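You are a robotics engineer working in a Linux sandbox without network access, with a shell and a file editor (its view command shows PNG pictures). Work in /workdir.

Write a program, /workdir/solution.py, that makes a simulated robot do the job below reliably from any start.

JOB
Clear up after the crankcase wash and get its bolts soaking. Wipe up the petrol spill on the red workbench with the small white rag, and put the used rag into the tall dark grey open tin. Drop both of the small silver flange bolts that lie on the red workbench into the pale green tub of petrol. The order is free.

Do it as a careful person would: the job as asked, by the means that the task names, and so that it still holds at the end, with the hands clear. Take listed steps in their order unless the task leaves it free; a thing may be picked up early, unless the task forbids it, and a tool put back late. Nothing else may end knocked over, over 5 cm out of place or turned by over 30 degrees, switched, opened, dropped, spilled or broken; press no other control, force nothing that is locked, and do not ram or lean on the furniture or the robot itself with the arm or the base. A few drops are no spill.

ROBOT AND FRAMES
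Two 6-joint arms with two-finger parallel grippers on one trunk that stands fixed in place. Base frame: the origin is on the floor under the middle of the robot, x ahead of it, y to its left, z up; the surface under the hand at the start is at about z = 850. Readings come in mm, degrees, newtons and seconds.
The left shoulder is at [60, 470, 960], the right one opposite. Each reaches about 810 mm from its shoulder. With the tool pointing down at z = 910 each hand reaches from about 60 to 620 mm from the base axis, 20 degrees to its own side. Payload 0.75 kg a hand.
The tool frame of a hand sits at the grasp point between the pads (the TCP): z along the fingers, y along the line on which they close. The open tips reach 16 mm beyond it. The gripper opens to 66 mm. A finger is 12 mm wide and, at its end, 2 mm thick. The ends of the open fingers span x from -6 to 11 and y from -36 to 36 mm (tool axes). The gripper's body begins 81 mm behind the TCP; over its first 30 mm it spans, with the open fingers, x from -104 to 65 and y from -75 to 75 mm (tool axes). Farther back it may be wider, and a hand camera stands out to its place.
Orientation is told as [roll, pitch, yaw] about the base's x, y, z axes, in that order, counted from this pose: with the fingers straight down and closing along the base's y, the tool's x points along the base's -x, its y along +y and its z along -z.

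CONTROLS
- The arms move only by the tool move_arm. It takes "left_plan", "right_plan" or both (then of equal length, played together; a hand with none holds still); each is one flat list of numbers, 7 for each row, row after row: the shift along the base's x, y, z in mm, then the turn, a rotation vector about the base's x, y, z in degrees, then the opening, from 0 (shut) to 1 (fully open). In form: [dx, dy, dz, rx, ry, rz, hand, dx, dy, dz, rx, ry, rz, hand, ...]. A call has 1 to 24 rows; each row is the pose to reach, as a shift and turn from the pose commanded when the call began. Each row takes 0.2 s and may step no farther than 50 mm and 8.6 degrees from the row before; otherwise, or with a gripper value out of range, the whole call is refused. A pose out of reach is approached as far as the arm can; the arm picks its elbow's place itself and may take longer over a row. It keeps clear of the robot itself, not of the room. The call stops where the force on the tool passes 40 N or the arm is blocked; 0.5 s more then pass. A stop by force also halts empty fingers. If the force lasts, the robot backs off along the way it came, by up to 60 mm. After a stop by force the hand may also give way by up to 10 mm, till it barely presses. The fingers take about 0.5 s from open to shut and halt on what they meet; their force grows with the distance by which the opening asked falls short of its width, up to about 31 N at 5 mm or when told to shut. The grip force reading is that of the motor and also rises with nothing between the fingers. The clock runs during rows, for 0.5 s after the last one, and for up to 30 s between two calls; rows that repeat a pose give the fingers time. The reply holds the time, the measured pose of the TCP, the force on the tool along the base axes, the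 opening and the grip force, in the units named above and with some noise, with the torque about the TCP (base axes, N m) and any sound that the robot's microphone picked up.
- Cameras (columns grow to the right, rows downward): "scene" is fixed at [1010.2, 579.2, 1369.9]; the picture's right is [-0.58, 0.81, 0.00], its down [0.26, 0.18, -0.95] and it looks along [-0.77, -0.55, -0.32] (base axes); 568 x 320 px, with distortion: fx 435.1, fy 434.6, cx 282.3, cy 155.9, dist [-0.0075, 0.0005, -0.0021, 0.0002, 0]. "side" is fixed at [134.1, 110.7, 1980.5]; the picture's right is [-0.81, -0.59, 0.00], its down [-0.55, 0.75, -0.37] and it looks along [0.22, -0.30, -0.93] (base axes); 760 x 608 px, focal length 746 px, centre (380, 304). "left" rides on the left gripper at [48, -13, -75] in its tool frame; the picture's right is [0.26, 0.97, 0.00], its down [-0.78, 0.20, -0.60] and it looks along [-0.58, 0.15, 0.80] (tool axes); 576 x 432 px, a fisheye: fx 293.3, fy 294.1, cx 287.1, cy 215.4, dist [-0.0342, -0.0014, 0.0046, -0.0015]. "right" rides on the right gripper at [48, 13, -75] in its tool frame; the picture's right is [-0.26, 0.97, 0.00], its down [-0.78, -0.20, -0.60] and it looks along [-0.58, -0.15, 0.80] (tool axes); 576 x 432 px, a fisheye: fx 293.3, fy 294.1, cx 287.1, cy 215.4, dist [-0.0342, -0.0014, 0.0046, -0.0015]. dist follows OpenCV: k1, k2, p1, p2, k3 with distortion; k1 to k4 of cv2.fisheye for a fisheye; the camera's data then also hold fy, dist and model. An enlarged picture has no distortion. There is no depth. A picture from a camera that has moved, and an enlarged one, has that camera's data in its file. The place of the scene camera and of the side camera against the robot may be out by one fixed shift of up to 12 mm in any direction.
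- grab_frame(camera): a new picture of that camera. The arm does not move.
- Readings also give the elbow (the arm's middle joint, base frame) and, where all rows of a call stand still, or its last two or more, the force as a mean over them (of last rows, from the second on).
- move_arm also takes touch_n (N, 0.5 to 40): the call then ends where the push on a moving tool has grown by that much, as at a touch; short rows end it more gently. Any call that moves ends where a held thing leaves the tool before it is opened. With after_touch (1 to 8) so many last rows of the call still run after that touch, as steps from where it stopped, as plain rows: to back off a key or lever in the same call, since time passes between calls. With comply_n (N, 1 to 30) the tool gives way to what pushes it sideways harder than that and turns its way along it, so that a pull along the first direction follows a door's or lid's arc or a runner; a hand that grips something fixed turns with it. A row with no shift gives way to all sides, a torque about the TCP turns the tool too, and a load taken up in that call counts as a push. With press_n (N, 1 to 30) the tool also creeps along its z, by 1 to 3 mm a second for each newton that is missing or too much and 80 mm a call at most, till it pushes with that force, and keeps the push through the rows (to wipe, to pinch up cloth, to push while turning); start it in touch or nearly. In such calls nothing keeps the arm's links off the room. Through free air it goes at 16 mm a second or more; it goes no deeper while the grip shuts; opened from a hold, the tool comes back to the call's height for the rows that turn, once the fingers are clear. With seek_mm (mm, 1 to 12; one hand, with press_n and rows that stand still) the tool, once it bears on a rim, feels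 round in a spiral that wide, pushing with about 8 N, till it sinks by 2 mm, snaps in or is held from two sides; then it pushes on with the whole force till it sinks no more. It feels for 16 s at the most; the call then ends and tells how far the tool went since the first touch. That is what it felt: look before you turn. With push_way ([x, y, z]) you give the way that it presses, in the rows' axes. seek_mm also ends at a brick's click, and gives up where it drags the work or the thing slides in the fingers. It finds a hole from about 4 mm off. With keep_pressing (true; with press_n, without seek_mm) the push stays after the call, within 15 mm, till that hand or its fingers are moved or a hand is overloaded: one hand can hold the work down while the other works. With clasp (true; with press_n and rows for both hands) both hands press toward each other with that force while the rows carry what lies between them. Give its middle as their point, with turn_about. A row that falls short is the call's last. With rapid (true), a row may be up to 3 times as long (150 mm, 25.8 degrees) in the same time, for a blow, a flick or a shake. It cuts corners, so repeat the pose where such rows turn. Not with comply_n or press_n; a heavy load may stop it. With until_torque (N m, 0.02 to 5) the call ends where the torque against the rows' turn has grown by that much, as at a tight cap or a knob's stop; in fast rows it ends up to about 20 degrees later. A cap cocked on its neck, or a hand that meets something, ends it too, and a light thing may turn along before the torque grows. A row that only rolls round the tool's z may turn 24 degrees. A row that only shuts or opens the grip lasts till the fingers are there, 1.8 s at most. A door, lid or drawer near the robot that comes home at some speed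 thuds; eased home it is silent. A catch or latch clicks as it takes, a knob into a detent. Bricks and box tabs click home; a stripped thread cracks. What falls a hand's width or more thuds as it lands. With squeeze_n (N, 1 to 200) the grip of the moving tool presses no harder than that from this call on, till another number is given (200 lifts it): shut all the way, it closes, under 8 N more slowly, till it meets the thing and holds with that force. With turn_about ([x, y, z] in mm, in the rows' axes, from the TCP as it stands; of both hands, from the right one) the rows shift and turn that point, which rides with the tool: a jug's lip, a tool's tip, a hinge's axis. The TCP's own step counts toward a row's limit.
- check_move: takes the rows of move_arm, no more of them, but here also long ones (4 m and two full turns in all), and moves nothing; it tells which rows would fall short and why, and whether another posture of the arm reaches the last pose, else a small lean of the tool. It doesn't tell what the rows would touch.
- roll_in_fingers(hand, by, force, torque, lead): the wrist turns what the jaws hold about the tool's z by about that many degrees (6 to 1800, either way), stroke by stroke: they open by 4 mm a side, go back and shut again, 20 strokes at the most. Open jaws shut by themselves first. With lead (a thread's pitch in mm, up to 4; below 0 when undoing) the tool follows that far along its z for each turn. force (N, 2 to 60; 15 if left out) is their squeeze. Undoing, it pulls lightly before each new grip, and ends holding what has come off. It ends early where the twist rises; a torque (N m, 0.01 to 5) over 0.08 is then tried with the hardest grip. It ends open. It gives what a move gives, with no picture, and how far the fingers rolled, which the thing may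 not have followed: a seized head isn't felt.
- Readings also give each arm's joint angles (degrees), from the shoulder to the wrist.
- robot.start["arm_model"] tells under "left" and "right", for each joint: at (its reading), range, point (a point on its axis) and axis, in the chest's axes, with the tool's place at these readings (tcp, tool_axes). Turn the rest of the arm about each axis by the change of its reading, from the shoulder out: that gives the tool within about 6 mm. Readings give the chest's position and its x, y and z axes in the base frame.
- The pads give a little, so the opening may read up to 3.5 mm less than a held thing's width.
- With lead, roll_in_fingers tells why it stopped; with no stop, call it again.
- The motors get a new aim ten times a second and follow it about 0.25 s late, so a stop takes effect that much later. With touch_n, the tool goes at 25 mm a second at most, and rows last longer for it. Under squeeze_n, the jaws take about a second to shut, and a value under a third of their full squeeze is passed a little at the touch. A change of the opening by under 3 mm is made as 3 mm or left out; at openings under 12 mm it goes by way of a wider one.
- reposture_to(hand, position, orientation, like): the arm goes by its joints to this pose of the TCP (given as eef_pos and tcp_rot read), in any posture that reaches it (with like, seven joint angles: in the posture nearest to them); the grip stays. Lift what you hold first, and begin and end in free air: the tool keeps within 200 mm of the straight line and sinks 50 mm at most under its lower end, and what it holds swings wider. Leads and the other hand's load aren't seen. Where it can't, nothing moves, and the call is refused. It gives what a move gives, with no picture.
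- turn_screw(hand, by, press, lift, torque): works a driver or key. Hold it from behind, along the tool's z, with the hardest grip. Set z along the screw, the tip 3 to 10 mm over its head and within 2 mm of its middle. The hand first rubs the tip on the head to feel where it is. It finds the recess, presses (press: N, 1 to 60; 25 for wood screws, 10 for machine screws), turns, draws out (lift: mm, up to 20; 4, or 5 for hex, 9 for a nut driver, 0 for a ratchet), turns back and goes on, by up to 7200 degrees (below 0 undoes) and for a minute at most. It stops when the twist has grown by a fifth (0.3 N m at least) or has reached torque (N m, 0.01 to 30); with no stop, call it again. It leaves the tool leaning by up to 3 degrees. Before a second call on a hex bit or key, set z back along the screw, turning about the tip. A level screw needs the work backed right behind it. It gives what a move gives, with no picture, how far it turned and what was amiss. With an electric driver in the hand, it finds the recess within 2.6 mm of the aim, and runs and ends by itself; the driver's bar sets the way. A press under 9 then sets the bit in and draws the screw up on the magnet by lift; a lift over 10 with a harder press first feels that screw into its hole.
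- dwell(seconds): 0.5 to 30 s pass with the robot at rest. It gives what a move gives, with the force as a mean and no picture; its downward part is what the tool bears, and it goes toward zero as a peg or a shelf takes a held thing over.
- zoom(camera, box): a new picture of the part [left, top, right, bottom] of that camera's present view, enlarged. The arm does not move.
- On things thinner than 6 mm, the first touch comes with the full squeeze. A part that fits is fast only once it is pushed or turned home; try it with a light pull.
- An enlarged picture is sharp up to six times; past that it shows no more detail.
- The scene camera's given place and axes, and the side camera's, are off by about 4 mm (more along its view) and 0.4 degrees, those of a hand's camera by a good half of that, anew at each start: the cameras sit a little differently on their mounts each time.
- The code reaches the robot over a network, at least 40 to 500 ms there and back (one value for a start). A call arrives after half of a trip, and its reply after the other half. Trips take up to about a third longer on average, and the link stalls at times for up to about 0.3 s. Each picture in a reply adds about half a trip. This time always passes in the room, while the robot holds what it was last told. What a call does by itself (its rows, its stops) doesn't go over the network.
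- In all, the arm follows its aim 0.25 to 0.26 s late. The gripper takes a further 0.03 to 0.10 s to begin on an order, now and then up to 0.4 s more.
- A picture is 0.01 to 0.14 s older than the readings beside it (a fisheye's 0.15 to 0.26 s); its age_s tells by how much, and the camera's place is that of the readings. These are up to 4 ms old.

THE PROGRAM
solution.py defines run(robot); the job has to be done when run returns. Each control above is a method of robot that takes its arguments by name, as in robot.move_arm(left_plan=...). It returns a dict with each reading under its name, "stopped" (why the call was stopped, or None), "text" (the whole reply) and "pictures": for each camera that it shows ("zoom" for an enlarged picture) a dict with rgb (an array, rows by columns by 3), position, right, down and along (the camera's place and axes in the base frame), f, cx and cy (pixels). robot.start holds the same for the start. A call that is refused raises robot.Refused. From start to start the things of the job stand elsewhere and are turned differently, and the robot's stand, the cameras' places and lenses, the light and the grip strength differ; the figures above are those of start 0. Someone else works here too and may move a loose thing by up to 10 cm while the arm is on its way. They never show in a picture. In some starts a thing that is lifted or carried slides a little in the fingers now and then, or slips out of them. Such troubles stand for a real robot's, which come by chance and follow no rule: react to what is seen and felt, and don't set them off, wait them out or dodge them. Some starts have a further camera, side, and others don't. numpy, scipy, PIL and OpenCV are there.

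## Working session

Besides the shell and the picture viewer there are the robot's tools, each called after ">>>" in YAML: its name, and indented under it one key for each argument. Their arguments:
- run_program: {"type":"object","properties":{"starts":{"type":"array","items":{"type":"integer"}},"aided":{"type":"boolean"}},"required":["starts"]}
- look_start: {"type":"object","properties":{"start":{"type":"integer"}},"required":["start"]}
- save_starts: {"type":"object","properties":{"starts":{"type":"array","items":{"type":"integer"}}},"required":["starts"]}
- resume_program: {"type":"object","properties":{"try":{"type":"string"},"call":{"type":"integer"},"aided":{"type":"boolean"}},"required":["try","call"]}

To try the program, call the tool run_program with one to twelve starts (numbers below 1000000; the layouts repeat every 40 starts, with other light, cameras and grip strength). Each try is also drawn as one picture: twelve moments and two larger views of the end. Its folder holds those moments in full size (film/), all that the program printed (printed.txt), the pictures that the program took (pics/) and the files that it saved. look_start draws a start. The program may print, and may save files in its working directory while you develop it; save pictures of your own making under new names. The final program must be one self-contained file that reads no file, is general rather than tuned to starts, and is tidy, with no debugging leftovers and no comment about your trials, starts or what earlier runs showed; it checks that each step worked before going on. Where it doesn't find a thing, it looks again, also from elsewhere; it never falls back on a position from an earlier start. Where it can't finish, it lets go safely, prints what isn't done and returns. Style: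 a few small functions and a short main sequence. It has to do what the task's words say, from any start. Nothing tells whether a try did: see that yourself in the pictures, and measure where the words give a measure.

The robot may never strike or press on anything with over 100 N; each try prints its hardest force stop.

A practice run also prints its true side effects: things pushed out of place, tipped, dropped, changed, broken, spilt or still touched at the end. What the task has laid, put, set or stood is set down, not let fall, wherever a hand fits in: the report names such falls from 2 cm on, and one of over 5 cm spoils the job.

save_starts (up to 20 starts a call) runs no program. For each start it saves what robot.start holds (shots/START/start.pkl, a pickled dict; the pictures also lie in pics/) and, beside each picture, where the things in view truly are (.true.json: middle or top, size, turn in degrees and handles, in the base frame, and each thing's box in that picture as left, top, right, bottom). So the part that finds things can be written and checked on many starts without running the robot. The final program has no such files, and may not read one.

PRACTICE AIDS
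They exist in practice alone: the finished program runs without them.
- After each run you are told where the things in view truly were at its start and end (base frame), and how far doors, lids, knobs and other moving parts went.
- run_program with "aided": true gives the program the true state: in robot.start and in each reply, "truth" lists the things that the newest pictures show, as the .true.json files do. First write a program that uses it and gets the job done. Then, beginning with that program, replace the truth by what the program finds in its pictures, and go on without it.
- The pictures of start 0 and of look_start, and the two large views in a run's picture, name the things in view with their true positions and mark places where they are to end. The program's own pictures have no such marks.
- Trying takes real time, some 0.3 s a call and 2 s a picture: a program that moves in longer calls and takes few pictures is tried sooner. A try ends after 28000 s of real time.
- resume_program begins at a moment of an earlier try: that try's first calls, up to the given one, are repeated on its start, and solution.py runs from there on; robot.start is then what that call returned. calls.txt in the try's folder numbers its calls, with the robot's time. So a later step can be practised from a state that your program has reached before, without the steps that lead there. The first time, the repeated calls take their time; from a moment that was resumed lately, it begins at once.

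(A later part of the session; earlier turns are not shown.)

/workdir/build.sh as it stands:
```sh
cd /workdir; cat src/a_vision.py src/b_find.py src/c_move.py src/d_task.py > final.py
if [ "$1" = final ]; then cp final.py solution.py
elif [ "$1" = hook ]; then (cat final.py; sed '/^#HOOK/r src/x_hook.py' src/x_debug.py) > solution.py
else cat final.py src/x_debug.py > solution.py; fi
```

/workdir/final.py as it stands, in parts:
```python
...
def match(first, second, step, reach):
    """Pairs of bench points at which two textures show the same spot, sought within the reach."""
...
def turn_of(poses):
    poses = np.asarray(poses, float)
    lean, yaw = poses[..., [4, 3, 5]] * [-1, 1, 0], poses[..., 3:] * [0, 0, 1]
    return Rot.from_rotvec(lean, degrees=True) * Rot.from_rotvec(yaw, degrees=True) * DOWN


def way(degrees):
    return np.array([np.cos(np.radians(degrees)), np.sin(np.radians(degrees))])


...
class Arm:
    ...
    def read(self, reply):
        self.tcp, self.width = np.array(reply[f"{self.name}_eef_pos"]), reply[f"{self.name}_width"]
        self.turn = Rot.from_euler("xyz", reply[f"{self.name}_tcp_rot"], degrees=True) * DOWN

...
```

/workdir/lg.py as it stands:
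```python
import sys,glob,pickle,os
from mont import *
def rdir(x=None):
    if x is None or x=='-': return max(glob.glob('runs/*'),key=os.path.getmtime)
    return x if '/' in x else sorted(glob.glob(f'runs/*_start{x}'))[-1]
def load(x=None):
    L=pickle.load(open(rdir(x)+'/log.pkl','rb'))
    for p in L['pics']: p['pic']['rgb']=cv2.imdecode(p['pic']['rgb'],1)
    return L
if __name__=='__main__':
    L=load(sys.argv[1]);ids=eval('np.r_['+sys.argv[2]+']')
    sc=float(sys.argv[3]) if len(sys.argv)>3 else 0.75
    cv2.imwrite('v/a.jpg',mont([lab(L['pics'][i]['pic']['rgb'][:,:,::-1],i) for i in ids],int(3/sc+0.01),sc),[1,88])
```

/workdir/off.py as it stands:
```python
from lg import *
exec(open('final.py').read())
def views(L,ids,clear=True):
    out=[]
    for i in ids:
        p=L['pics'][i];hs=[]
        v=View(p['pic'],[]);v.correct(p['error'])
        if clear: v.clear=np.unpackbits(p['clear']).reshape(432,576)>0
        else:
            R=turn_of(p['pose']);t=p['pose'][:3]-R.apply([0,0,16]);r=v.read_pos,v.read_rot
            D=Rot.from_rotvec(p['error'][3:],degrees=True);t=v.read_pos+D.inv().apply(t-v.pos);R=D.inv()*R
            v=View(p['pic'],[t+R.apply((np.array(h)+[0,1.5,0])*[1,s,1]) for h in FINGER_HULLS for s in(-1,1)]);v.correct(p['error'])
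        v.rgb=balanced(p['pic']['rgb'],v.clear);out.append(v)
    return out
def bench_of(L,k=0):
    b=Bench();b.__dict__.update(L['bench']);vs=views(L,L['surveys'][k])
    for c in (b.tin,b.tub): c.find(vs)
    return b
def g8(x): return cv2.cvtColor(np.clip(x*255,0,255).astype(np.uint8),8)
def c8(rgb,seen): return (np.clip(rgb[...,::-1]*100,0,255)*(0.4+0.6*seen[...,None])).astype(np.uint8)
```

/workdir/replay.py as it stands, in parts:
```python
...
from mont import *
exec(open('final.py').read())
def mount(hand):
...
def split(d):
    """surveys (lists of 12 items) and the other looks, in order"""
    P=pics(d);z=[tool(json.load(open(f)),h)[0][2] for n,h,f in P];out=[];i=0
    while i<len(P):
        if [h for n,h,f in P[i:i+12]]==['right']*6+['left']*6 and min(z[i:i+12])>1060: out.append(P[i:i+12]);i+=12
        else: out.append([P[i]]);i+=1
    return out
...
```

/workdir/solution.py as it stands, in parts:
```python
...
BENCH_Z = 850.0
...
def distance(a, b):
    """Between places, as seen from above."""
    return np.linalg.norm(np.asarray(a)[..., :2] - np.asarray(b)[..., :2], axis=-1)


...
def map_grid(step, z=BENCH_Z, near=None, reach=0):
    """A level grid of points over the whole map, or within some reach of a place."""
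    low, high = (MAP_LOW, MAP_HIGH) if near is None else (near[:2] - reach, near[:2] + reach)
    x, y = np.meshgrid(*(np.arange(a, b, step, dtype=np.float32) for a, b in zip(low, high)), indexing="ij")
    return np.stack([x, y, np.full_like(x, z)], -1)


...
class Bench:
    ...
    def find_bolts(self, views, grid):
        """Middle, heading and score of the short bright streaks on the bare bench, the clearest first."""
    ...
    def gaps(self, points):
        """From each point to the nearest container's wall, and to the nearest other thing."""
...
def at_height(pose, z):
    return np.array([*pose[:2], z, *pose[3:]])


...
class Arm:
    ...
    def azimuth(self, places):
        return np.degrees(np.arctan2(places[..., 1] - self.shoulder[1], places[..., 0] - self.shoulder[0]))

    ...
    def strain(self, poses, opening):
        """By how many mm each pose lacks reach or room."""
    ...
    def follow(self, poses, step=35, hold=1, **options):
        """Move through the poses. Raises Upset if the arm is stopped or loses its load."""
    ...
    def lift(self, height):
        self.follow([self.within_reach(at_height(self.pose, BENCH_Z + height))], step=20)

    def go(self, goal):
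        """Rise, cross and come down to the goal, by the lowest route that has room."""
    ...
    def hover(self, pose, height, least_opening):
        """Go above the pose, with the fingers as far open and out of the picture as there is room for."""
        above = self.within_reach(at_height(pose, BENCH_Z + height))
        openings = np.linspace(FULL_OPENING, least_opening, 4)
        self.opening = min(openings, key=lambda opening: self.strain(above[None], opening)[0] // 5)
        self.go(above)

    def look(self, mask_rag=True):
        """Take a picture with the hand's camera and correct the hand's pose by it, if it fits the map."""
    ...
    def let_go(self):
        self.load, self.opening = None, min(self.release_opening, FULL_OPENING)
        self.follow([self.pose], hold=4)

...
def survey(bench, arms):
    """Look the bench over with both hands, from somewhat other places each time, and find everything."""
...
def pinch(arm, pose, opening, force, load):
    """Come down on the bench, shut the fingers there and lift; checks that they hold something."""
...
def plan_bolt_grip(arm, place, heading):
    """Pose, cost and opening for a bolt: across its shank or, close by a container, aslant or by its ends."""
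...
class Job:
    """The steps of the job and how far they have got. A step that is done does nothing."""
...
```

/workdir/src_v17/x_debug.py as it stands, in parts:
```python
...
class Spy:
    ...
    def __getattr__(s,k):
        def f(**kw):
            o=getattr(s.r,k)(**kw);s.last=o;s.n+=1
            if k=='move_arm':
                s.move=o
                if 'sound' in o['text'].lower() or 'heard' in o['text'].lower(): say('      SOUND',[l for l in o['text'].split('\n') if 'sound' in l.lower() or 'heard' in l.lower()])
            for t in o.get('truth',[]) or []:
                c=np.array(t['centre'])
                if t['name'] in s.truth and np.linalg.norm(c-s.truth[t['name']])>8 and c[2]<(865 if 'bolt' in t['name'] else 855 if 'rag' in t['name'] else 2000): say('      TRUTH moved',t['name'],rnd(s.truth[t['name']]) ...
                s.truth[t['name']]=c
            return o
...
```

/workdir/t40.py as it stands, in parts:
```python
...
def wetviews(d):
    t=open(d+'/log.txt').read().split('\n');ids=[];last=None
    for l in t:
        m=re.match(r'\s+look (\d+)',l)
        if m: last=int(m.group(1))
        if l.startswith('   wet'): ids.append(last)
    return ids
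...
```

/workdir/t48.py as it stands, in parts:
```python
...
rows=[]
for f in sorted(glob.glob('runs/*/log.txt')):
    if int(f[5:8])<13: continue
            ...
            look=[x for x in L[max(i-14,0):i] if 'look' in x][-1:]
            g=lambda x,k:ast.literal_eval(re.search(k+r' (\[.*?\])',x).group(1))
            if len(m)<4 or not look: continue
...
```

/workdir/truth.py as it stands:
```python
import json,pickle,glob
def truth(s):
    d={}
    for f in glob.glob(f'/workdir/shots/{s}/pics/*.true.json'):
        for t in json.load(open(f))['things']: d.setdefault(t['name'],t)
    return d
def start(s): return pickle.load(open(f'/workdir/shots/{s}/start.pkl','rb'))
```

```bash
cd /workdir; python3 - <<'E'
from off import *
L=load('runs/033_start82')
for i,p in enumerate(L['pics']):
    if i>=12: print(i,p['load'],p['hand'],np.round(p['pose']),[{k:v for k,v in t.items() if k!='box'} for t in p['truth'] if 'bolt' in t['name'] or 'tub' in t['name']])
E
sed -n 56,100p runs/033_start82/log.txt | cut -c1-170
```

```text
12 None left [ 344. -128.  917.   -0.   33.   80.] [{'name': 'short flange bolt', 'centre': [300.0, -67.0, 857.0], 'size': [37.0, 11.0, 13.0], 'yaw': 162.0, 'tilt': 1, 'foot_top_z': [850.0, 863.0]}, {'name': 'pale green tub', 'centre': [351.0, 136.0, 893.0], 'size': [96.0, 94.0, 85.0], 'yaw': 111.0, 'tilt': 0, 'foot_top_z': [850.0, 935.0]}, {'name': 'medium flange bolt', 'centre': [350.0, -121.0, 856.0], 'size': [42.0, 11.0, 13.0], 'yaw': 79.0, 'tilt': 1, 'foot_top_z': [850.0, 863.0]}]
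13 None left [ 352. -128.  890.    1.   36.   78.] [{'name': 'short flange bolt', 'centre': [300.0, -67.0, 857.0], 'size': [37.0, 11.0, 13.0], 'yaw': 162.0, 'tilt': 1, 'foot_top_z': [850.0, 863.0]}, {'name': 'pale green tub', 'centre': [351.0, 136.0, 893.0], 'size': [96.0, 94.0, 85.0], 'yaw': 111.0, 'tilt': 0, 'foot_top_z': [850.0, 935.0]}, {'name': 'medium flange bolt', 'centre': [350.0, -121.0, 856.0], 'size': [42.0, 11.0, 13.0], 'yaw': 79.0, 'tilt': 1, 'foot_top_z': [850.0, 863.0]}]
14 bolt left [362. 140. 976.  24.  -2.   1.] [{'name': 'short flange bolt', 'centre': [300.0, -67.0, 857.0], 'size': [37.0, 11.0, 13.0], 'yaw': 162.0, 'tilt': 1, 'foot_top_z': [850.0, 863.0]}, {'name': 'pale green tub', 'centre': [351.0, 136.0, 893.0], 'size': [96.0, 94.0, 85.0], 'yaw': 111.0, 'tilt': 0, 'foot_top_z': [850.0, 935.0]}, {'name': 'medium flange bolt', 'centre': [362.0, 141.0, 979.0], 'size': [42.0, 11.0, 13.0], 'yaw': 0.0, 'tilt': 11, 'foot_top_z': [968.0, 990.0]}]
15 None left [302. -80. 937. -13.  13. -17.] [{'name': 'short flange bolt', 'centre': [300.0, -67.0, 857.0], 'size': [37.0, 11.0, 13.0], 'yaw': 162.0, 'tilt': 1, 'foot_top_z': [850.0, 863.0]}, {'name': 'pale green tub', 'centre': [351.0, 136.0, 893.0], 'size': [96.0, 94.0, 85.0], 'yaw': 111.0, 'tilt': 0, 'foot_top_z': [850.0, 935.0]}, {'name': 'medium flange bolt', 'centre': [358.0, 143.0, 874.0], 'size': [42.0, 11.0, 13.0], 'yaw': 122.0, 'tilt': 95, 'foot_top_z': [853.0, 896.0]}]
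16 None left [302. -72. 889. -13.  10. -17.] [{'name': 'short flange bolt', 'centre': [300.0, -67.0, 857.0], 'size': [37.0, 11.0, 13.0], 'yaw': 162.0, 'tilt': 1, 'foot_top_z': [850.0, 863.0]}, {'name': 'pale green tub', 'centre': [351.0, 136.0, 893.0], 'size': [96.0, 94.0, 85.0], 'yaw': 111.0, 'tilt': 0, 'foot_top_z': [850.0, 935.0]}, {'name': 'medium flange bolt', 'centre': [358.0, 143.0, 874.0], 'size': [42.0, 11.0, 13.0], 'yaw': 122.0, 'tilt': 95, 'foot_top_z': [853.0, 896.0]}]
17 bolt left [348. 138. 984.  -5.  10. -60.] [{'name': 'short flange bolt', 'centre': [346.0, 143.0, 985.0], 'size': [37.0, 11.0, 13.0], 'yaw': 120.0, 'tilt': 4, 'foot_top_z': [977.0, 993.0]}, {'name': 'pale green tub', 'centre': [351.0, 136.0, 893.0], 'size': [96.0, 94.0, 85.0], 'yaw': 111.0, 'tilt': 0, 'foot_top_z': [850.0, 935.0]}, {'name': 'medium flange bolt', 'centre': [358.0, 143.0, 874.0], 'size': [42.0, 11.0, 13.0], 'yaw': 122.0, 'tilt': 95, 'foot_top_z': [853.0, 896.0]}]
   SURVEY [0, 1, 2, 3, 4, 5, 6, 7, 8, 9, 10, 11] tin [ 470. -349.] tub [353. 134.] rag ([647, -124], 6060) spill ([441, -153], 7020) front 240.0
== END survey 
52 t99/283 l 2 at [301, -50, 1137, 1, 33, 79] err [-3, -1, -3, 0, -2, 0] F [-16, 25, -18] w 66.1 0.1  
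53 t101/285 l 1 at [346, -122, 924, 1, 35, 79] err [-6, 5, -6, 0, -1, 0] F [-12, 18, 0] w 66.1 0.1  
   look 12 True [-3.4, -9.0, -6.5, 1.9, -0.4, 1.1] true [343.5, -128.1, 917.2, -0.0, 33.0, 80.1]
   bolts [([414.1, -177.1], 107, 0.57), ([351.5, -127.1], 79, 0.52), ([302.3, -71.9], 164, 0.51)]
55 t103/291 l 2 at [353, -130, 922, 0, 36, 79] err [1, -3, 5, 0, 1, 0] F [1, -4, 6] w 66.1 0.1  
56 t104/292 l 1 at [352, -127, 890, 1, 36, 79] err [0, 0, 5, 0, 0, 0] F [2, -4, 6] w 66.1 0.0  
   look 13 True [-3.3, -9.6, -6.6, 1.8, -0.4, 0.7] true [351.7, -128.0, 889.9, 0.9, 35.9, 78.4]
   bolts [([413.6, -175.5], 103, 0.54), ([351.4, -127.5], 78, 0.49)]
58 t107/297 l 1 at [353, -129, 857, 1, 35, 79] err [2, -1, 1, 0, 0, 0] F [4, -5, 5] w 28.1 0.0  
59 t109/302 l 1 at [354, -129, 853, 1, 36, 79] err [1, -1, -5, 0, 1, 0] F [5, -6, 11] w 28.1 1.2 P 
60 t111/307 l 1 at [354, -129, 853, 1, 36, 79] err [0, 0, 0, 0, 0, 0] F [2, 2, 9] w 28.1 0.2 P 
61 t113/313 l 1 at [354, -130, 851, 1, 36, 79] err [0, -1, -1, 0, 0, 0] F [3, -3, 10] w 4.2 33.0 P 
62 t115/318 l 1 at [351, -124, 890, 2, 33, 80] err [-2, 6, -40, 2, -3, 1] F [-2, 4, -9] w 4.2 32.8  
== END pinch 
== END take_bolt 
63 t117/322 l 1 at [342, -109, 1014, 2, 33, 80] err [4, -6, 5, 0, 0, 0] F [-2, 4, -10] w 4.2 32.9  
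64 t121/328 l 2 at [350, 134, 1039, 27, 2, 0] err [-3, 0, 30, 3, 2, 0] F [-22, 17, -11] w 4.2 32.9  
      plan [[353, 134, 979, 24, 0, 0]] strain [1]
65 t122/331 l 1 at [357, 134, 971, 25, -1, 0] err [4, 0, -8, 1, -1, 0] F [16, -13, 6] w 4.2 33.0  
   look 14 True [0.3, -6.0, -3.1, 3.2, -1.3, 1.5] true [361.9, 139.8, 975.9, 24.0, -1.6, 1.0]
   like tub 0.62
   find tub True [350. 134.]
      plan [[356, 137, 979, 24, -1, 1], [350, 134, 979, 24, 0, 0]] strain [1, 0]
67 t125/336 l 2 at [349, 134, 974, 24, -1, 0] err [-1, 0, -5, 0, -1, 0] F [21, -17, 4] w 4.2 32.6  
      plan [[350, 134, 979, 24, 0, 0]] strain [0]
68 t126/338 l 1 at [349, 134, 978, 24, 0, 0] err [-1, 0, -1, 0, 0, 0] F [20, -18, 3] w 4.2 32.8  
      plan [[350, 134, 957, 24, 0, 0]] strain [0]
69 t127/340 l 1 at [349, 135, 960, 24, 0, 0] err [-1, 1, 3, 0, 0, 0] F [19, -16, 4] w 4.2 33.1  
      plan [[350, 134, 935, 24, 0, 0], [350, 134, 925, 24, 0, 0], [350, 134, 915, 24, 0, 0]] strain [0, 3, 10]
70 t128/342 l 3 at [349, 134, 930, 22, 1, 0] err [-1, 0, 15, -2, 1, 0] F [6, -6, 6] w 4.2 33.2  
      plan [[349, 134, 930, 22, 1, 0]] strain [1]
71 t130/349 l 1 at [349, 135, 929, 22, 1, 0] err [0, 1, -1, 0, 0, 0] F [-3, 2, 2] w 25.8 0.1  
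      plan [[350, 134, 925, 24, 0, 0], [350, 134, 935, 24, 0, 0], [350, 134, 979, 24, 0, 0]] strain [3, 0, 0]
72 t132/353 l 3 at [349, 135, 964, 25, -1, 0] err [-1, 1, -15, 1, -1, 0] F [-10, 8, -8] w 25.8 0.1  
== END deliver 
73 t135/361 l 2 at [301, -74, 973, -13, 11, -17] err [0, -2, 9, 0, 1, -1] F [-11, 28, -8] w 66.1 0.0  
74 t137/364 l 1 at [301, -74, 936, -13, 11, -17] err [0, -2, 6, 0, 1, 0] F [3, -7, 7] w 66.1 0.1  
   look 15 True [0.0, -8.9, -2.8, 0.8, -1.5, 1.6] true [301.7, -79.9, 936.7, -13.3, 12.9, -16.6]
   bolts [([302.9, -72.4], 162, 0.56)]
76 t139/371 l 2 at [302, -70, 931, -13, 10, -16] err [-1, 3, -6, 0, 0, 0] F [-10, 22, -5] w 66.1 0.0  
77 t140/374 l 1 at [302, -72, 889, -13, 10, -16] err [-1, 1, 4, 0, 0, 0] F [3, -7, 6] w 66.1 0.1  
   look 16 True [0.3, -8.5, -3.3, 0.8, -1.6, 1.3] true [302.5, -71.5, 889.1, -12.9, 10.3, -16.8]
   bolts [([303.4, -72.5], 163, 0.53)]
```

```bash
cd /workdir; cat > t49.py <<'E'
import glob,re,ast,pickle,sys
import numpy as np
exec(open('final.py').read())
rows=[]
g=lambda x,k:np.array(ast.literal_eval(re.search(k+r' (\[.*?\])',x).group(1)),float)
for f in sorted(glob.glob('runs/*/log.txt')):
    if int(f[5:8])<int(sys.argv[1]): continue
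    try: P=pickle.load(open(f[:-3]+'pkl','rb'))['pics']
    except Exception: continue
    if not P or not P[-1].get('truth'): continue
    L=open(f).read().split('\n');last=None
    T=lambda i:{t['name']:t for t in P[i]['truth'] if 'bolt' in t['name']}
    for i,l in enumerate(L):
        m=re.match(r'   look (\d+)',l)
        if m: last=int(m.group(1))
        if l.startswith('== END pinch') and 'take_bolt' in L[i+1]:
            mv=[x for x in L[max(i-8,0):i] if re.match(r'\d+ t',x)];grip=g(mv[-2],'at');gl=last;w=float(re.search(r'w (\S+)',mv[-1]).group(1))
        if l.strip()=='== END deliver' and P[last]['load']=='bolt':
            mv=[x for x in L[max(i-12,0):i] if re.match(r'\d+ t',x)];rel=g(mv[-2],'at')
            held=[t for t in T(last).values() if t['centre'][2]>930]
            if not held or held[0]['name'] not in T(gl): continue
            b=held[0];b0=T(gl)[b['name']];h=np.r_[-way(b0['yaw']),0]
            h2=(turn_of(rel)*turn_of(grip).inv()).apply(h)
            hl=(turn_of(P[last]['pose'])*turn_of(grip).inv()).apply(h)
            off=(P[last]['pose'][:3]-b['centre'])@hl
            fin=None
            for j in range(last+1,len(P)):
                if b['name'] in T(j): fin=T(j)[b['name']]['centre'][2];break
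            for x in L[i-8:i+1]:
                if 'TRUTH moved '+b['name'] in x: fin=ast.literal_eval(x[x.rindex('['):])[2]
            ax=turn_of(rel).as_matrix()
            rows.append((f[5:-8],b['name'][:3],w,int(rel[2]),round(np.degrees(np.arcsin(h2[2]))),round(np.degrees(np.arcsin(abs(ax[2,1])))),round(off),int(np.hypot(*rel[3:5])),fin))
print('run name width z headup roll off lean fin')
for r in sorted(rows,key=lambda r:r[4]): print(*r,'<<<' if r[-1] and r[-1]>868 else '')
E
python3 t49.py 13
```

```text
run name width z headup roll off lean fin
013_start82 med 4.2 930 -37 1 0 2 857 
029_start181025 med 4.2 943 -37 0 -1 36 857 
029_start740025 med 4.2 942 -37 0 -4 37 857 
029_start181025 sho 4.3 933 -36 0 1 35 860 
029_start740025 sho 4.2 934 -36 1 -2 35 858 
013_start55 med 4.1 920 -35 0 5 0 857 
015_start179 med 4.7 929 -34 0 4 1 875.0 <<<
028_start181025 sho 4.2 948 -26 1 -1 26 857 
013_start139 med 4.2 926 -23 0 2 23 858 
013_start89 sho 4.2 928 -16 0 1 1 872.0 <<<
013_start98 med 4.0 918 -15 0 4 0 858 
013_start82 sho 4.6 929 -14 0 4 1 862 
013_start90 sho 4.1 920 -14 0 2 1 858 
033_start411030 med 4.4 940 -13 21 4 24 860 
033_start440030 med 4.5 936 -13 21 6 24 863 
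033_start82 med 4.2 929 -13 1 1 22 874.0 <<<
033_start491615 med 3.9 922 -12 0 6 24 874.0 <<<
033_start39 sho 4.1 937 -11 21 -1 24 860 
033_start161 med 4.4 921 -8 1 2 13 858 
014_start161 med 4.4 909 -7 0 4 11 860 
013_start93 sho 4.2 920 -6 0 1 1 865.0 
024_start504816 sho 4.8 914 -6 0 -3 11 None 
025_start504816 sho 4.6 910 -6 0 -3 11 860 
025_start56 sho 9.9 913 -6 0 -1 11 860 
025_start654336 sho 3.9 914 -6 0 -5 11 860 
029_start504816 sho 4.2 909 -6 0 -2 11 857 
029_start123451 med 3.9 914 -5 0 -4 0 860 
029_start27 sho 4.1 924 -4 0 -1 1 857 
033_start71649 sho 9.9 920 -4 0 6 11 None 
033_start82 sho 4.2 915 -4 0 6 11 857 
013_start90 med 4.6 929 -3 0 2 2 860 
013_start125 sho 4.0 919 -1 0 2 1 858 
013_start98 sho 4.0 918 -1 0 -1 1 860 
014_start179 sho 3.9 931 -1 0 -4 1 860 
015_start179 sho 3.9 923 -1 0 -3 1 860 
013_start125 med 4.0 919 0 0 -1 0 857 
013_start128 med 3.8 919 0 0 -3 0 858 
013_start128 sho 3.8 913 0 0 -3 0 860 
013_start84 sho 4.1 914 0 0 -4 0 857 
018_start28 sho 4.0 914 0 0 -2 0 858 
033_start777006 sho 4.8 915 0 0 -1 0 858 
033_start777006 med 4.6 915 0 0 -4 0 858 
013_start55 sho 4.1 925 1 0 1 1 860 
018_start28 med 4.0 918 1 0 -1 1 858 
029_start27 med 4.6 924 1 0 0 1 858 
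033_start491615 sho 3.9 924 1 0 4 1 858 
033_start71649 med 9.9 914 5 0 4 0 860 
025_start654336 med 4.6 912 6 0 2 11 858 
033_start69 sho 4.0 918 10 0 -2 0 860 
029_start22 sho 4.3 940 11 21 3 24 857 
029_start22 med 4.3 938 11 21 2 24 858 
033_start39 med 4.1 933 11 21 -1 24 858 
033_start976022 med 4.0 940 11 21 -1 24 857 
025_start56 med 4.0 922 12 0 0 12 857 
033_start161 sho 4.0 915 12 0 -2 11 860 
033_start69 med 4.0 925 12 0 2 23 858 
033_start976022 sho 4.0 940 12 21 -1 24 858 
028_start181025 med 4.2 960 13 22 1 25 857 
033_start411030 sho 4.1 931 13 21 -3 24 860 
033_start440030 sho 4.0 931 13 21 -5 24 858 
013_start89 med 4.2 918 22 0 -4 0 858 
024_start504816 med 4.2 925 24 0 2 24 860 
013_start84 med 4.1 914 25 0 -3 0 857 
013_start93 med 4.2 929 26 0 0 25 858 
013_start57 sho 4.5 921 27 0 0 1 858 
013_start57 med 4.5 921 30 0 -3 0 857 
014_start161 sho 4.0 914 34 0 -1 11 858 
025_start504816 med 4.2 935 36 0 0 35 874.0 <<<
029_start504816 med 4.2 932 36 0 0 35 858 
029_start123451 sho 3.9 935 48 0 1 48 858 
```

```bash
cd /workdir; cat > src/x_drop.py <<'E'
def _exp(robot):
    job=Job(robot);bench,arms=job.bench,job.arms
    survey(bench,arms)
    room=lambda b:min(bench.gaps(np.r_[b[0],BENCH_Z][None])[0][0],b[0][0]-bench.front+30)
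    b=max(bench.bolts[:2],key=room);spot=b[0].copy();spot[0]=max(spot[0],bench.front+80)
    arm=min(arms,key=lambda a:distance(a.shoulder,spot))
    name=min((n for n in robot.truth if 'bolt' in n),key=lambda n:distance(robot.truth[n],b[0]))
    shift=b[0]-robot.truth[name][:2]
    rng=np.random.default_rng(int(abs(spot[1]*100)))
    def state():
        return next((t for t in robot.last.get('truth',[]) if t['name']==name),None)
    place,heading=b[:2];out=open('drops.txt','w')
    for n in range(36):
      try:
        pose,_,opening=plan_bolt_grip(arm,place,heading)
        if pose is None: break
        arm.hover(pose,40,opening);v=arm.look();t0=state()
        seen=[m for m,_,_ in bench.find_bolts([v],map_grid(1.0,BENCH_Z+5,place,70)) if distance(m,place)<14]
        if seen: pose[:2]=seen[0]
        pinch(arm,pose,opening,4,'bolt');w=arm.width
        sign=np.sign(-way(t0['yaw'])@way(pose[5]))
        up=rng.choice([-30,-13,0,13,30]);h=rng.choice([40,60,80]);op=26.
        yaw=float(arm.azimuth(spot))+rng.uniform(-20,20)
        goal=np.r_[spot,BENCH_Z+h,(arm.grip_pitch-sign*up)*way(yaw),yaw]
        if arm.strain(goal[None],26)[0]>12: goal[3:5]=arm.grip_pitch*way(yaw)
        arm.follow([at_height(goal,BENCH_Z+95)]);arm.look();arm.follow([goal],step=15);t1=state();rel=arm.pose
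        hd=(turn_of(rel)*turn_of(pose).inv()).apply(np.r_[-way(t0['yaw']),0])
        arm.let_go();arm.follow([arm.pose],hold=3);arm.look();t2=state()
        if t2 is None: break
        d=np.array(t2['centre'][:2])-t1['centre'][:2];hh=hd[:2]/np.linalg.norm(hd[:2])
        print(name[:3],w,round(np.degrees(np.arcsin(hd[2]))),round(t1['centre'][2]-856),round(d@hh),round(d[1]*hh[0]-d[0]*hh[1]),round((t2['yaw']-t1['yaw']+180)%360-180),t2['centre'][2],round((rel[:2]-shift-t1['centre'][:2])@hh),file=out,flush=True)
        place,heading=np.array(t2['centre'][:2])+shift,t2['yaw']
        if t2['centre'][2]>866:
            arm.opening=0.;u=way(arm.azimuth(place))
            arm.go(np.r_[place-30*u,879,0,0,arm.azimuth(place)]);arm.follow([np.r_[place+10*u,879,0,0,arm.azimuth(place)]],step=8);arm.lift(80);arm.opening=60.;arm.follow([arm.pose]);arm.look();t2=state()
            place,heading=np.array(t2['centre'][:2])+shift,t2['yaw']
        PICS.clear()
      except Upset as e:
        print('#',e,file=out,flush=True);arm.load=None;arm.opening=60.;arm.lift(90);arm.look();t2=state()
        if t2 is None: break
        place,heading=np.array(t2['centre'][:2])+shift,t2['yaw']
_run=_exp
E
bash build.sh; cat src/x_drop.py >> solution.py
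```

```text
(no output)
```

>>> run_program:
  starts: [22,25,30,28,39,14]
  aided: true

```text
start 22: the program ran to its end; ended at 1107 s after 574 calls; force stops 1, the hardest at 40 N; side effects: none; picture: runs/034_start22/film.png
truly, at the start (base frame, mm): white rag middle [690.0, -169.0, 850.0], its own corners [[751.0, -212.0, 851.0], [727.0, -132.0, 850.0], [648.0, -135.0, 850.0], [630.0, -190.0, 850.0]], 100% lying open; waste petrol tin middle [535.0, -341.0, 925.0], turned -83.0 degrees; short flange bolt middle [339.0, -186.0, 857.0], turned -137.0 degrees; pale green tub middle [391.0, 33.0, 893.0], turned -54.0 degrees; medium flange bolt middle [438.0, -113.0, 856.0], turned -163.0 degrees; lid middle [620.0, 420.0, 1065.0], turned 90.0 degrees; motor oil bottle middle [620.0, 420.0, 961.0], turned 90.0 degrees; air valve middle [562.0, -551.0, 976.0], turned to 0.0 degrees (shut 0.0, open 90.0)
truly, at the end (base frame, mm): white rag middle [690.0, -169.0, 850.0], its own corners [[751.0, -212.0, 851.0], [727.0, -132.0, 850.0], [648.0, -135.0, 850.0], [630.0, -190.0, 850.0]], 100% lying open; waste petrol tin middle [535.0, -341.0, 925.0], turned -83.0 degrees; short flange bolt middle [339.0, -186.0, 857.0], turned -137.0 degrees; pale green tub middle [391.0, 33.0, 893.0], turned -54.0 degrees; medium flange bolt middle [443.0, -119.0, 853.0], turned 46.0 degrees; chrome collar middle [610.0, -30.0, 860.0], turned 90.0 degrees; degreaser spray middle [620.0, 110.0, 985.0], turned 90.0 degrees; degreaser spray trigger middle [620.0, 74.0, 1075.0], turned to -0.0 degrees (shut 0.0, open 20.0); lid middle [620.0, 420.0, 1065.0], turned 90.0 degrees; valve cover middle [785.0, -143.0, 865.0], turned 100.0 degrees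; magneto cover middle [716.0, -338.0, 870.0], turned 95.0 degrees; motor oil bottle middle [620.0, 420.0, 961.0], turned 90.0 degrees; measuring jug middle [630.0, 260.0, 922.0], turned -70.0 degrees
truly, parts that move: air valve turns from 0 (shut) to 90 (open) degrees: 0 at the start, 0 to 0 on the way, 0 at the end; degreaser spray trigger turns from 0 (shut) to 20 (open) degrees: -0 at the start, -0 to -0 on the way, -0 at the end

start 25: the program ran to its end; ended at 1072 s after 595 calls; force stops 0; side effects: none; picture: runs/034_start25/film.png
truly, at the start (base frame, mm): white rag middle [640.0, -119.0, 850.0], its own corners [[701.0, -163.0, 851.0], [677.0, -82.0, 850.0], [598.0, -85.0, 850.0], [579.0, -141.0, 850.0]], 100% lying open; waste petrol tin middle [452.0, -301.0, 925.0], turned 24.0 degrees; short flange bolt middle [350.0, -163.0, 857.0], turned 38.0 degrees; pale green tub middle [433.0, 58.0, 893.0], turned -44.0 degrees; medium flange bolt middle [295.0, -183.0, 856.0], turned -39.0 degrees; lid middle [570.0, 470.0, 1065.0], turned 90.0 degrees; motor oil bottle middle [570.0, 470.0, 961.0], turned 90.0 degrees; measuring jug middle [580.0, 310.0, 922.0], turned -70.0 degrees; air valve middle [512.0, -501.0, 976.0], turned to 0.0 degrees (shut 0.0, open 90.0)
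truly, at the end (base frame, mm): white rag middle [640.0, -119.0, 850.0], its own corners [[701.0, -163.0, 851.0], [677.0, -82.0, 850.0], [598.0, -85.0, 850.0], [579.0, -141.0, 850.0]], 100% lying open; waste petrol tin middle [452.0, -301.0, 925.0], turned 24.0 degrees; short flange bolt middle [379.0, -134.0, 853.0], turned 25.0 degrees; pale green tub middle [433.0, 58.0, 893.0], turned -44.0 degrees; medium flange bolt middle [292.0, -187.0, 856.0], turned -45.0 degrees; lid middle [570.0, 470.0, 1065.0], turned 90.0 degrees; chrome collar middle [560.0, 20.0, 860.0], turned 90.0 degrees; motor oil bottle middle [570.0, 470.0, 961.0], turned 90.0 degrees; magneto cover middle [665.0, -289.0, 870.0], turned 95.0 degrees; air valve middle [512.0, -501.0, 976.0], turned to 0.0 degrees (shut 0.0, open 90.0); measuring jug middle [580.0, 310.0, 922.0], turned -70.0 degrees; valve cover middle [735.0, -94.0, 865.0], turned 100.0 degrees; degreaser spray trigger middle [570.0, 123.0, 1075.0], turned to -0.0 degrees (shut 0.0, open 20.0); degreaser spray middle [570.0, 160.0, 985.0], turned 90.0 degrees
truly, parts that move: air valve turns from 0 (shut) to 90 (open) degrees: 0 at the start, 0 to 0 on the way, 0 at the end; degreaser spray trigger turns from 0 (shut) to 20 (open) degrees: -0 at the start, -0 to -0 on the way, -0 at the end

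start 30: the program ran to its end; ended at 1014 s after 564 calls; force stops 0; side effects: none; picture: runs/034_start30/film.png
truly, at the start (base frame, mm): white rag middle [690.0, -169.0, 850.0], its own corners [[751.0, -213.0, 851.0], [727.0, -132.0, 850.0], [648.0, -135.0, 850.0], [629.0, -191.0, 850.0]], 100% lying open; waste petrol tin middle [520.0, -334.0, 925.0], turned 4.0 degrees; short flange bolt middle [382.0, -171.0, 857.0], turned 29.0 degrees; pale green tub middle [499.0, -22.0, 893.0], turned -39.0 degrees; medium flange bolt middle [310.0, -86.0, 856.0], turned -67.0 degrees; lid middle [620.0, 420.0, 1065.0], turned 90.0 degrees; motor oil bottle middle [620.0, 420.0, 961.0], turned 90.0 degrees; air valve middle [562.0, -551.0, 976.0], turned to 0.0 degrees (shut 0.0, open 90.0)
truly, at the end (base frame, mm): white rag middle [690.0, -169.0, 850.0], its own corners [[751.0, -213.0, 851.0], [727.0, -132.0, 850.0], [648.0, -135.0, 850.0], [629.0, -191.0, 850.0]], 100% lying open; waste petrol tin middle [520.0, -334.0, 925.0], turned 4.0 degrees; short flange bolt middle [354.0, -224.0, 856.0], turned -128.0 degrees; pale green tub middle [499.0, -22.0, 893.0], turned -39.0 degrees; medium flange bolt middle [310.0, -86.0, 856.0], turned -67.0 degrees; chrome collar middle [610.0, -30.0, 860.0], turned 90.0 degrees; lid middle [620.0, 420.0, 1065.0], turned 90.0 degrees; degreaser spray trigger middle [620.0, 73.0, 1075.0], turned to -0.0 degrees (shut 0.0, open 20.0); degreaser spray middle [620.0, 110.0, 985.0], turned 90.0 degrees; magneto cover middle [715.0, -339.0, 870.0], turned 95.0 degrees; motor oil bottle middle [620.0, 420.0, 961.0], turned 90.0 degrees; valve cover middle [785.0, -144.0, 865.0], turned 100.0 degrees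; air valve middle [562.0, -551.0, 976.0], turned to 0.0 degrees (shut 0.0, open 90.0)
truly, parts that move: air valve turns from 0 (shut) to 90 (open) degrees: 0 at the start, 0 to 0 on the way, 0 at the end; degreaser spray trigger turns from 0 (shut) to 20 (open) degrees: -0 at the start, -0 to -0 on the way, -0 at the end

start 28: the program ran to its end; ended at 982 s after 586 calls; force stops 0; side effects: none; picture: runs/034_start28/film.png
truly, at the start (base frame, mm): white rag middle [690.0, 231.0, 850.0], its own corners [[751.0, 187.0, 851.0], [727.0, 268.0, 850.0], [648.0, 265.0, 850.0], [629.0, 209.0, 850.0]], 100% lying open; waste petrol tin middle [498.0, -97.0, 925.0], turned -111.0 degrees; short flange bolt middle [365.0, 255.0, 857.0], turned -162.0 degrees; pale green tub middle [412.0, 429.0, 893.0], turned -111.0 degrees; medium flange bolt middle [411.0, 126.0, 856.0], turned -142.0 degrees; degreaser spray trigger middle [620.0, 473.0, 1075.0], turned to -0.0 degrees (shut 0.0, open 20.0)
truly, at the end (base frame, mm): white rag middle [690.0, 231.0, 850.0], its own corners [[751.0, 187.0, 851.0], [727.0, 268.0, 850.0], [648.0, 265.0, 850.0], [629.0, 209.0, 850.0]], 100% lying open; waste petrol tin middle [498.0, -97.0, 925.0], turned -111.0 degrees; short flange bolt middle [365.0, 255.0, 857.0], turned -162.0 degrees; pale green tub middle [412.0, 429.0, 893.0], turned -111.0 degrees; medium flange bolt middle [429.0, 121.0, 854.0], turned -21.0 degrees; chrome collar middle [610.0, 370.0, 860.0], turned 90.0 degrees; magneto cover middle [715.0, 61.0, 870.0], turned 95.0 degrees; air valve middle [562.0, -151.0, 976.0], turned to 0.0 degrees (shut 0.0, open 90.0); valve cover middle [785.0, 256.0, 865.0], turned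 100.0 degrees; degreaser spray trigger middle [620.0, 473.0, 1075.0], turned to -0.0 degrees (shut 0.0, open 20.0); degreaser spray middle [620.0, 510.0, 985.0], turned 90.0 degrees
truly, parts that move: degreaser spray trigger turns from 0 (shut) to 20 (open) degrees: -0 at the start, -0 to -0 on the way, -0 at the end; air valve turns from 0 (shut) to 90 (open) degrees: 0 at the start, 0 to 0 on the way, 0 at the end

start 39: the program ran to its end; ended at 903 s after 561 calls; force stops 0; side effects: none; picture: runs/034_start39/film.png
truly, at the start (base frame, mm): white rag middle [640.0, -169.0, 850.0], its own corners [[701.0, -213.0, 851.0], [677.0, -132.0, 850.0], [598.0, -135.0, 850.0], [579.0, -191.0, 850.0]], 100% lying open; waste petrol tin middle [480.0, -395.0, 925.0], turned 1.0 degrees; short flange bolt middle [335.0, -176.0, 857.0], turned 22.0 degrees; pale green tub middle [404.0, 19.0, 893.0], turned 137.0 degrees; medium flange bolt middle [295.0, -98.0, 856.0], turned -60.0 degrees; lid middle [570.0, 420.0, 1065.0], turned 90.0 degrees; motor oil bottle middle [570.0, 420.0, 961.0], turned 90.0 degrees; air valve middle [512.0, -551.0, 976.0], turned to 0.0 degrees (shut 0.0, open 90.0); measuring jug middle [580.0, 260.0, 922.0], turned -70.0 degrees
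truly, at the end (base frame, mm): white rag middle [640.0, -169.0, 850.0], its own corners [[701.0, -213.0, 851.0], [677.0, -132.0, 850.0], [598.0, -135.0, 850.0], [579.0, -191.0, 850.0]], 100% lying open; waste petrol tin middle [480.0, -395.0, 925.0], turned 1.0 degrees; short flange bolt middle [338.0, -178.0, 853.0], turned 60.0 degrees; pale green tub middle [404.0, 19.0, 893.0], turned 137.0 degrees; medium flange bolt middle [295.0, -98.0, 856.0], turned -60.0 degrees; chrome collar middle [560.0, -30.0, 860.0], turned 90.0 degrees; lid middle [570.0, 420.0, 1065.0], turned 90.0 degrees; motor oil bottle middle [570.0, 420.0, 961.0], turned 90.0 degrees; degreaser spray middle [570.0, 110.0, 985.0], turned 90.0 degrees; degreaser spray trigger middle [570.0, 73.0, 1075.0], turned to -0.0 degrees (shut 0.0, open 20.0); magneto cover middle [665.0, -339.0, 870.0], turned 95.0 degrees; valve cover middle [735.0, -144.0, 865.0], turned 100.0 degrees; air valve middle [512.0, -551.0, 976.0], turned to 0.0 degrees (shut 0.0, open 90.0); measuring jug middle [580.0, 260.0, 922.0], turned -70.0 degrees
truly, parts that move: air valve turns from 0 (shut) to 90 (open) degrees: 0 at the start, 0 to 0 on the way, 0 at the end; degreaser spray trigger turns from 0 (shut) to 20 (open) degrees: -0 at the start, -0 to -0 on the way, -0 at the end

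start 14: the program ran to its end; ended at 880 s after 575 calls; force stops 0; side effects: none; picture: runs/034_start14/film.png
truly, at the start (base frame, mm): white rag middle [640.0, 181.0, 850.0], its own corners [[701.0, 137.0, 851.0], [677.0, 218.0, 850.0], [598.0, 215.0, 850.0], [579.0, 159.0, 850.0]], 100% lying open; waste petrol tin middle [463.0, -5.0, 925.0], turned 100.0 degrees; short flange bolt middle [482.0, 231.0, 857.0], turned -54.0 degrees; pale green tub middle [369.0, 328.0, 893.0], turned -51.0 degrees; medium flange bolt middle [263.0, 169.0, 856.0], turned 29.0 degrees; degreaser spray trigger middle [570.0, 423.0, 1075.0], turned to -0.0 degrees (shut 0.0, open 20.0); air valve middle [512.0, -201.0, 976.0], turned to 0.0 degrees (shut 0.0, open 90.0); chrome collar middle [560.0, 320.0, 860.0], turned 90.0 degrees
truly, at the end (base frame, mm): white rag middle [640.0, 181.0, 850.0], its own corners [[701.0, 137.0, 851.0], [677.0, 218.0, 850.0], [598.0, 215.0, 850.0], [579.0, 159.0, 850.0]], 100% lying open; waste petrol tin middle [463.0, -5.0, 925.0], turned 100.0 degrees; short flange bolt middle [490.0, 220.0, 854.0], turned -51.0 degrees; pale green tub middle [369.0, 328.0, 893.0], turned -51.0 degrees; medium flange bolt middle [263.0, 169.0, 856.0], turned 29.0 degrees; chrome collar middle [560.0, 320.0, 860.0], turned 90.0 degrees; degreaser spray middle [570.0, 460.0, 985.0], turned 90.0 degrees; valve cover middle [735.0, 206.0, 865.0], turned 100.0 degrees; degreaser spray trigger middle [570.0, 423.0, 1075.0], turned to -0.0 degrees (shut 0.0, open 20.0); magneto cover middle [665.0, 11.0, 870.0], turned 95.0 degrees; pink tyre lever middle [823.0, 94.0, 856.0], turned 98.0 degrees; tee-handle wrench middle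 [865.0, 135.0, 857.0], turned 103.0 degrees; air valve middle [512.0, -201.0, 976.0], turned to 0.0 degrees (shut 0.0, open 90.0); measuring jug middle [580.0, 610.0, 922.0], turned -70.0 degrees; clutch push rod middle [850.0, 65.0, 855.0], turned 98.0 degrees; wire brush middle [840.0, 500.0, 870.0], turned 180.0 degrees
truly, parts that move: degreaser spray trigger turns from 0 (shut) to 20 (open) degrees: -0 at the start, -0 to -0 on the way, -0 at the end; air valve turns from 0 (shut) to 90 (open) degrees: 0 at the start, 0 to 0 on the way, 0 at the end
```

```bash
cd /workdir; grep -h "#" runs/034_*/drops.txt | cut -c1-90 | sort | uniq -c; cat > t50.py <<'E'
import glob,sys,numpy as np
R=[]
for f in sorted(glob.glob('runs/%s_*/drops.txt'%sys.argv[1])):
    for l in open(f):
        if l[0]!='#': R.append([l.split()[0]=='med']+[float(x) for x in l.split()[1:]])
R=np.array(R);print(len(R),'cols: med w up h along across dyaw z off')
for r in R[R[:,7]>866]: print('UP',r)
for lo,hi in((-50,-20),(-20,-6),(-6,6),(6,20),(20,50)):
    for a,b in((0,45),(45,65),(65,100)):
        m=R[(R[:,2]>=lo)&(R[:,2]<hi)&(R[:,3]>=a)&(R[:,3]<b)]
        if len(m): print((lo,hi),(a,b),len(m),'up',(m[:,7]>866).sum(),'along',np.round(np.percentile(m[:,4],[10,50,90])),'across',np.median(abs(m[:,5])),'flip',(abs(m[:,6])>100).sum(),'dyaw',np.median(abs(m[:,6])))
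print('widths',np.round(np.percentile(R[:,1],[0,10,50,90,100]),1),'off',np.percentile(R[:,8],[0,10,50,90,100]))
E
python3 t50.py 034; grep -B6 -A2 "was stopped" runs/034_start22/log.txt | cut -c1-200
```

```text
      1 # the right arm was stopped: stopped in row 6 (right hand): the force on the tool passed i
215 cols: med w up h along across dyaw z off
UP [  0.    4.4 -12.   62.   -8.    0.   81.  868.   -1. ]
UP [  0.    4.4 -13.   61.  -17.   -1.    4.  868.   -2. ]
UP [  1.    4.7 -14.   70.  -11.    1.  -94.  870.    0. ]
UP [  0.    4.6 -12.   67.   -9.    0.   81.  868.    0. ]
UP [  0.    9.9   0.   98.    0.    0.    9.  868.    0. ]
UP [  0.    4.6 -14.   74.  -19.   -2.  -87.  868.   -1. ]
UP [  1.    4.6 -13.   84.  -15.    1.   54.  870.    0. ]
UP [  1.    9.9   0.  100.    0.    0.   -1.  870.    9. ]
UP [  1.    4.6 -13.   60.   -8.    2.   39.  870.    1. ]
UP [   1.     4.6  -31.    85.   -29.    41.  -101.   870.    -3. ]
UP [  0.    4.6 -15.   70.  -11.    1.  150.  868.   -5. ]
UP [  0.    4.4 -14.   66.    2.   -7.  168.  868.   -2. ]
(-50, -20) (0, 45) 2 up 0 along [-34. -32. -30.] across 3.0 flip 0 dyaw 8.5
(-50, -20) (45, 65) 9 up 0 along [-50. -40. -30.] across 4.0 flip 0 dyaw 14.0
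(-50, -20) (65, 100) 22 up 1 along [-68. -57. -34.] across 6.5 flip 2 dyaw 8.5
(-20, -6) (0, 45) 4 up 0 along [-17. -16. -13.] across 0.5 flip 0 dyaw 0.0
(-20, -6) (45, 65) 11 up 3 along [-22. -11.  -8.] across 4.0 flip 1 dyaw 5.0
(-20, -6) (65, 100) 20 up 6 along [-19.  -9.   2.] across 3.0 flip 13 dyaw 133.5
(-6, 6) (0, 45) 2 up 0 along [-2. -1. -0.] across 7.5 flip 0 dyaw 12.0
(-6, 6) (45, 65) 28 up 0 along [-24.  -6.  -1.] across 3.5 flip 1 dyaw 3.0
(-6, 6) (65, 100) 38 up 1 along [-17.  -4.   0.] across 1.0 flip 2 dyaw 1.5
(6, 20) (0, 45) 5 up 0 along [-9. -3. 10.] across 6.0 flip 0 dyaw 10.0
(6, 20) (45, 65) 24 up 0 along [-15. -10.  -5.] across 1.0 flip 1 dyaw 3.5
(6, 20) (65, 100) 20 up 0 along [-23.  -6.   8.] across 2.5 flip 4 dyaw 8.5
(20, 50) (0, 45) 5 up 0 along [-3.  2. 13.] across 6.0 flip 0 dyaw 3.0
(20, 50) (45, 65) 5 up 0 along [-5. 11. 27.] across 10.0 flip 0 dyaw 19.0
(20, 50) (65, 100) 17 up 0 along [-10.   3.  29.] across 16.0 flip 3 dyaw 19.0
widths [ 4.   4.4  4.6  4.8 11.5] off [-8. -3. -1.  2. 14.]
305 t600/671 r 1 at [461, -137, 847, -2, -1, 60] err [0, 0, 0, 0, 0, 0] F [8, 8, 10] w 28.5 0.5 P 
306 t603/674 r 1 at [462, -136, 847, -2, -2, 60] err [1, 1, 0, 0, 0, 0] F [4, 4, 8] w 4.7 22.4 P 
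307 t605/676 r 1 at [459, -138, 904, 0, 0, 60] err [-3, -3, -26, 2, 2, 0] F [-2, -2, -10] w 4.7 21.7  
== END pinch 
308 t608/678 r 1 at [441, -113, 963, 7, 8, 41] err [4, -1, 18, -2, -1, 0] F [-5, -5, -1] w 4.7 21.4  
   look 1 True [-3.9, -5.3, -7.9, -2.6, 3.1, 2.1] true [437.0, -115.4, 957.1, 9.2, 8.8, 40.6]
310 t611/684 r 1 at [437, -111, 874, 11, 10, 41] err [0, 1, -16, 1, 1, 0] F [-15, -13, -4] w 4.7 22.4  the right arm was stopped: stopped in row 6 (right hand): the force on the tool passed its limit 
      TRUTH moved medium flange bolt [449, -108, 890] [440, -78, 854]
311 t613/686 r 1 at [413, -133, 929, 11, 11, 41] err [3, 3, -11, 1, 1, 0] F [21, 21, 2] w 60.5 0.1  
```

```bash
cd /workdir; cat fake.py; ls shots | tr '\n' ' '; ls runs/*/log.pkl | sed 's/.*start//;s/\/.*//' | awk '{print $1%40}' | sort -n | uniq | tr '\n' ' '
```

```text
# offline planner check with true places
import sys,time
from truth import *
exec(open('final.py').read())
class R: pass
Arm.park=lambda s:None
for s in range(20):
    T=truth(s);r=R();r.start=start(s);b=Bench();t=time.time()
    b.tin.centre=np.array(T['waste petrol tin']['centre'][:2]);b.tub.centre=np.array(T['pale green tub']['centre'][:2])
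    arms=[Arm(r,b,n) for n in('right','left')];o=[]
    f=lambda p:'None' if p is None else str(np.round(p[2:]).astype(int).tolist()).replace(' ','')
    for n in T:
        if 'bolt' in n:
            p=np.array(T[n]['centre'][:2]);pl=lambda a:plan_landing(a,p,level_stances(T[n]['yaw']+np.arange(-360,361,180),(0,-6,6)),28);a=choose_arm(arms,lambda a:pl(a)[1],lambda a:plan_delivery(a,b.tub,'bolt')[1])
            g=pl(a)[0];d=plan_delivery(a,b.tub,'bolt')[0];o.append(f"B {a.name[0]} {f(g)} {'RELAY' if d is None else f(d[-1])}")
    p=np.array(T['white rag']['centre'][:2]);a=arms[int(p[1]>50)]
    d=plan_delivery(a,b.tin,'rag')[0];o.append(f"R {[round(plan_landing(a,p-n*11*way(a.azimuth(p)),RAG_STANCES,40)[1],1) for n in range(3)]} {'RELAY' if d is None else f(d[-1])}".replace('np.float64',''))
    print(s,' | '.join(o))
0 1 10 11 12 13 14 15 16 17 18 19 2 3 4 5 6 7 8 9 0 1 2 3 4 5 6 7 8 9 10 11 12 13 14 15 16 17 18 19 22 23 25 26 27 28 29 30 39 
```

>>> save_starts:
  starts: [20,21,22,23,24,25,26,27,28,29,30,31,32,33,34,35,36,37,38,39]

```text
shots/20: start.pkl, pics/000_scene.true.json, pics/000_right.true.json, pics/000_left.true.json, pics/000_side.true.json
shots/21: start.pkl, pics/000_scene.true.json, pics/000_right.true.json, pics/000_left.true.json, pics/000_side.true.json
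shots/22: start.pkl, pics/000_scene.true.json, pics/000_right.true.json, pics/000_left.true.json, pics/000_side.true.json
shots/23: start.pkl, pics/000_scene.true.json, pics/000_right.true.json, pics/000_left.true.json, pics/000_side.true.json
shots/24: start.pkl, pics/000_scene.true.json, pics/000_right.true.json, pics/000_left.true.json, pics/000_side.true.json
shots/25: start.pkl, pics/000_scene.true.json, pics/000_right.true.json, pics/000_left.true.json, pics/000_side.true.json
shots/26: start.pkl, pics/000_scene.true.json, pics/000_right.true.json, pics/000_left.true.json, pics/000_side.true.json
shots/27: start.pkl, pics/000_scene.true.json, pics/000_right.true.json, pics/000_left.true.json, pics/000_side.true.json
shots/28: start.pkl, pics/000_scene.true.json, pics/000_right.true.json, pics/000_left.true.json, pics/000_side.true.json
shots/29: start.pkl, pics/000_scene.true.json, pics/000_right.true.json, pics/000_left.true.json, pics/000_side.true.json
shots/30: start.pkl, pics/000_scene.true.json, pics/000_right.true.json, pics/000_left.true.json, pics/000_side.true.json
shots/31: start.pkl, pics/000_scene.true.json, pics/000_right.true.json, pics/000_left.true.json, pics/000_side.true.json
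shots/32: start.pkl, pics/000_scene.true.json, pics/000_right.true.json, pics/000_left.true.json, pics/000_side.true.json
shots/33: start.pkl, pics/000_scene.true.json, pics/000_right.true.json, pics/000_left.true.json, pics/000_side.true.json
shots/34: start.pkl, pics/000_scene.true.json, pics/000_right.true.json, pics/000_left.true.json, pics/000_side.true.json
shots/35: start.pkl, pics/000_scene.true.json, pics/000_right.true.json, pics/000_left.true.json, pics/000_side.true.json
shots/36: start.pkl, pics/000_scene.true.json, pics/000_right.true.json, pics/000_left.true.json, pics/000_side.true.json
shots/37: start.pkl, pics/000_scene.true.json, pics/000_right.true.json, pics/000_left.true.json, pics/000_side.true.json
shots/38: start.pkl, pics/000_scene.true.json, pics/000_right.true.json, pics/000_left.true.json, pics/000_side.true.json
shots/39: start.pkl, pics/000_scene.true.json, pics/000_right.true.json, pics/000_left.true.json, pics/000_side.true.json
```

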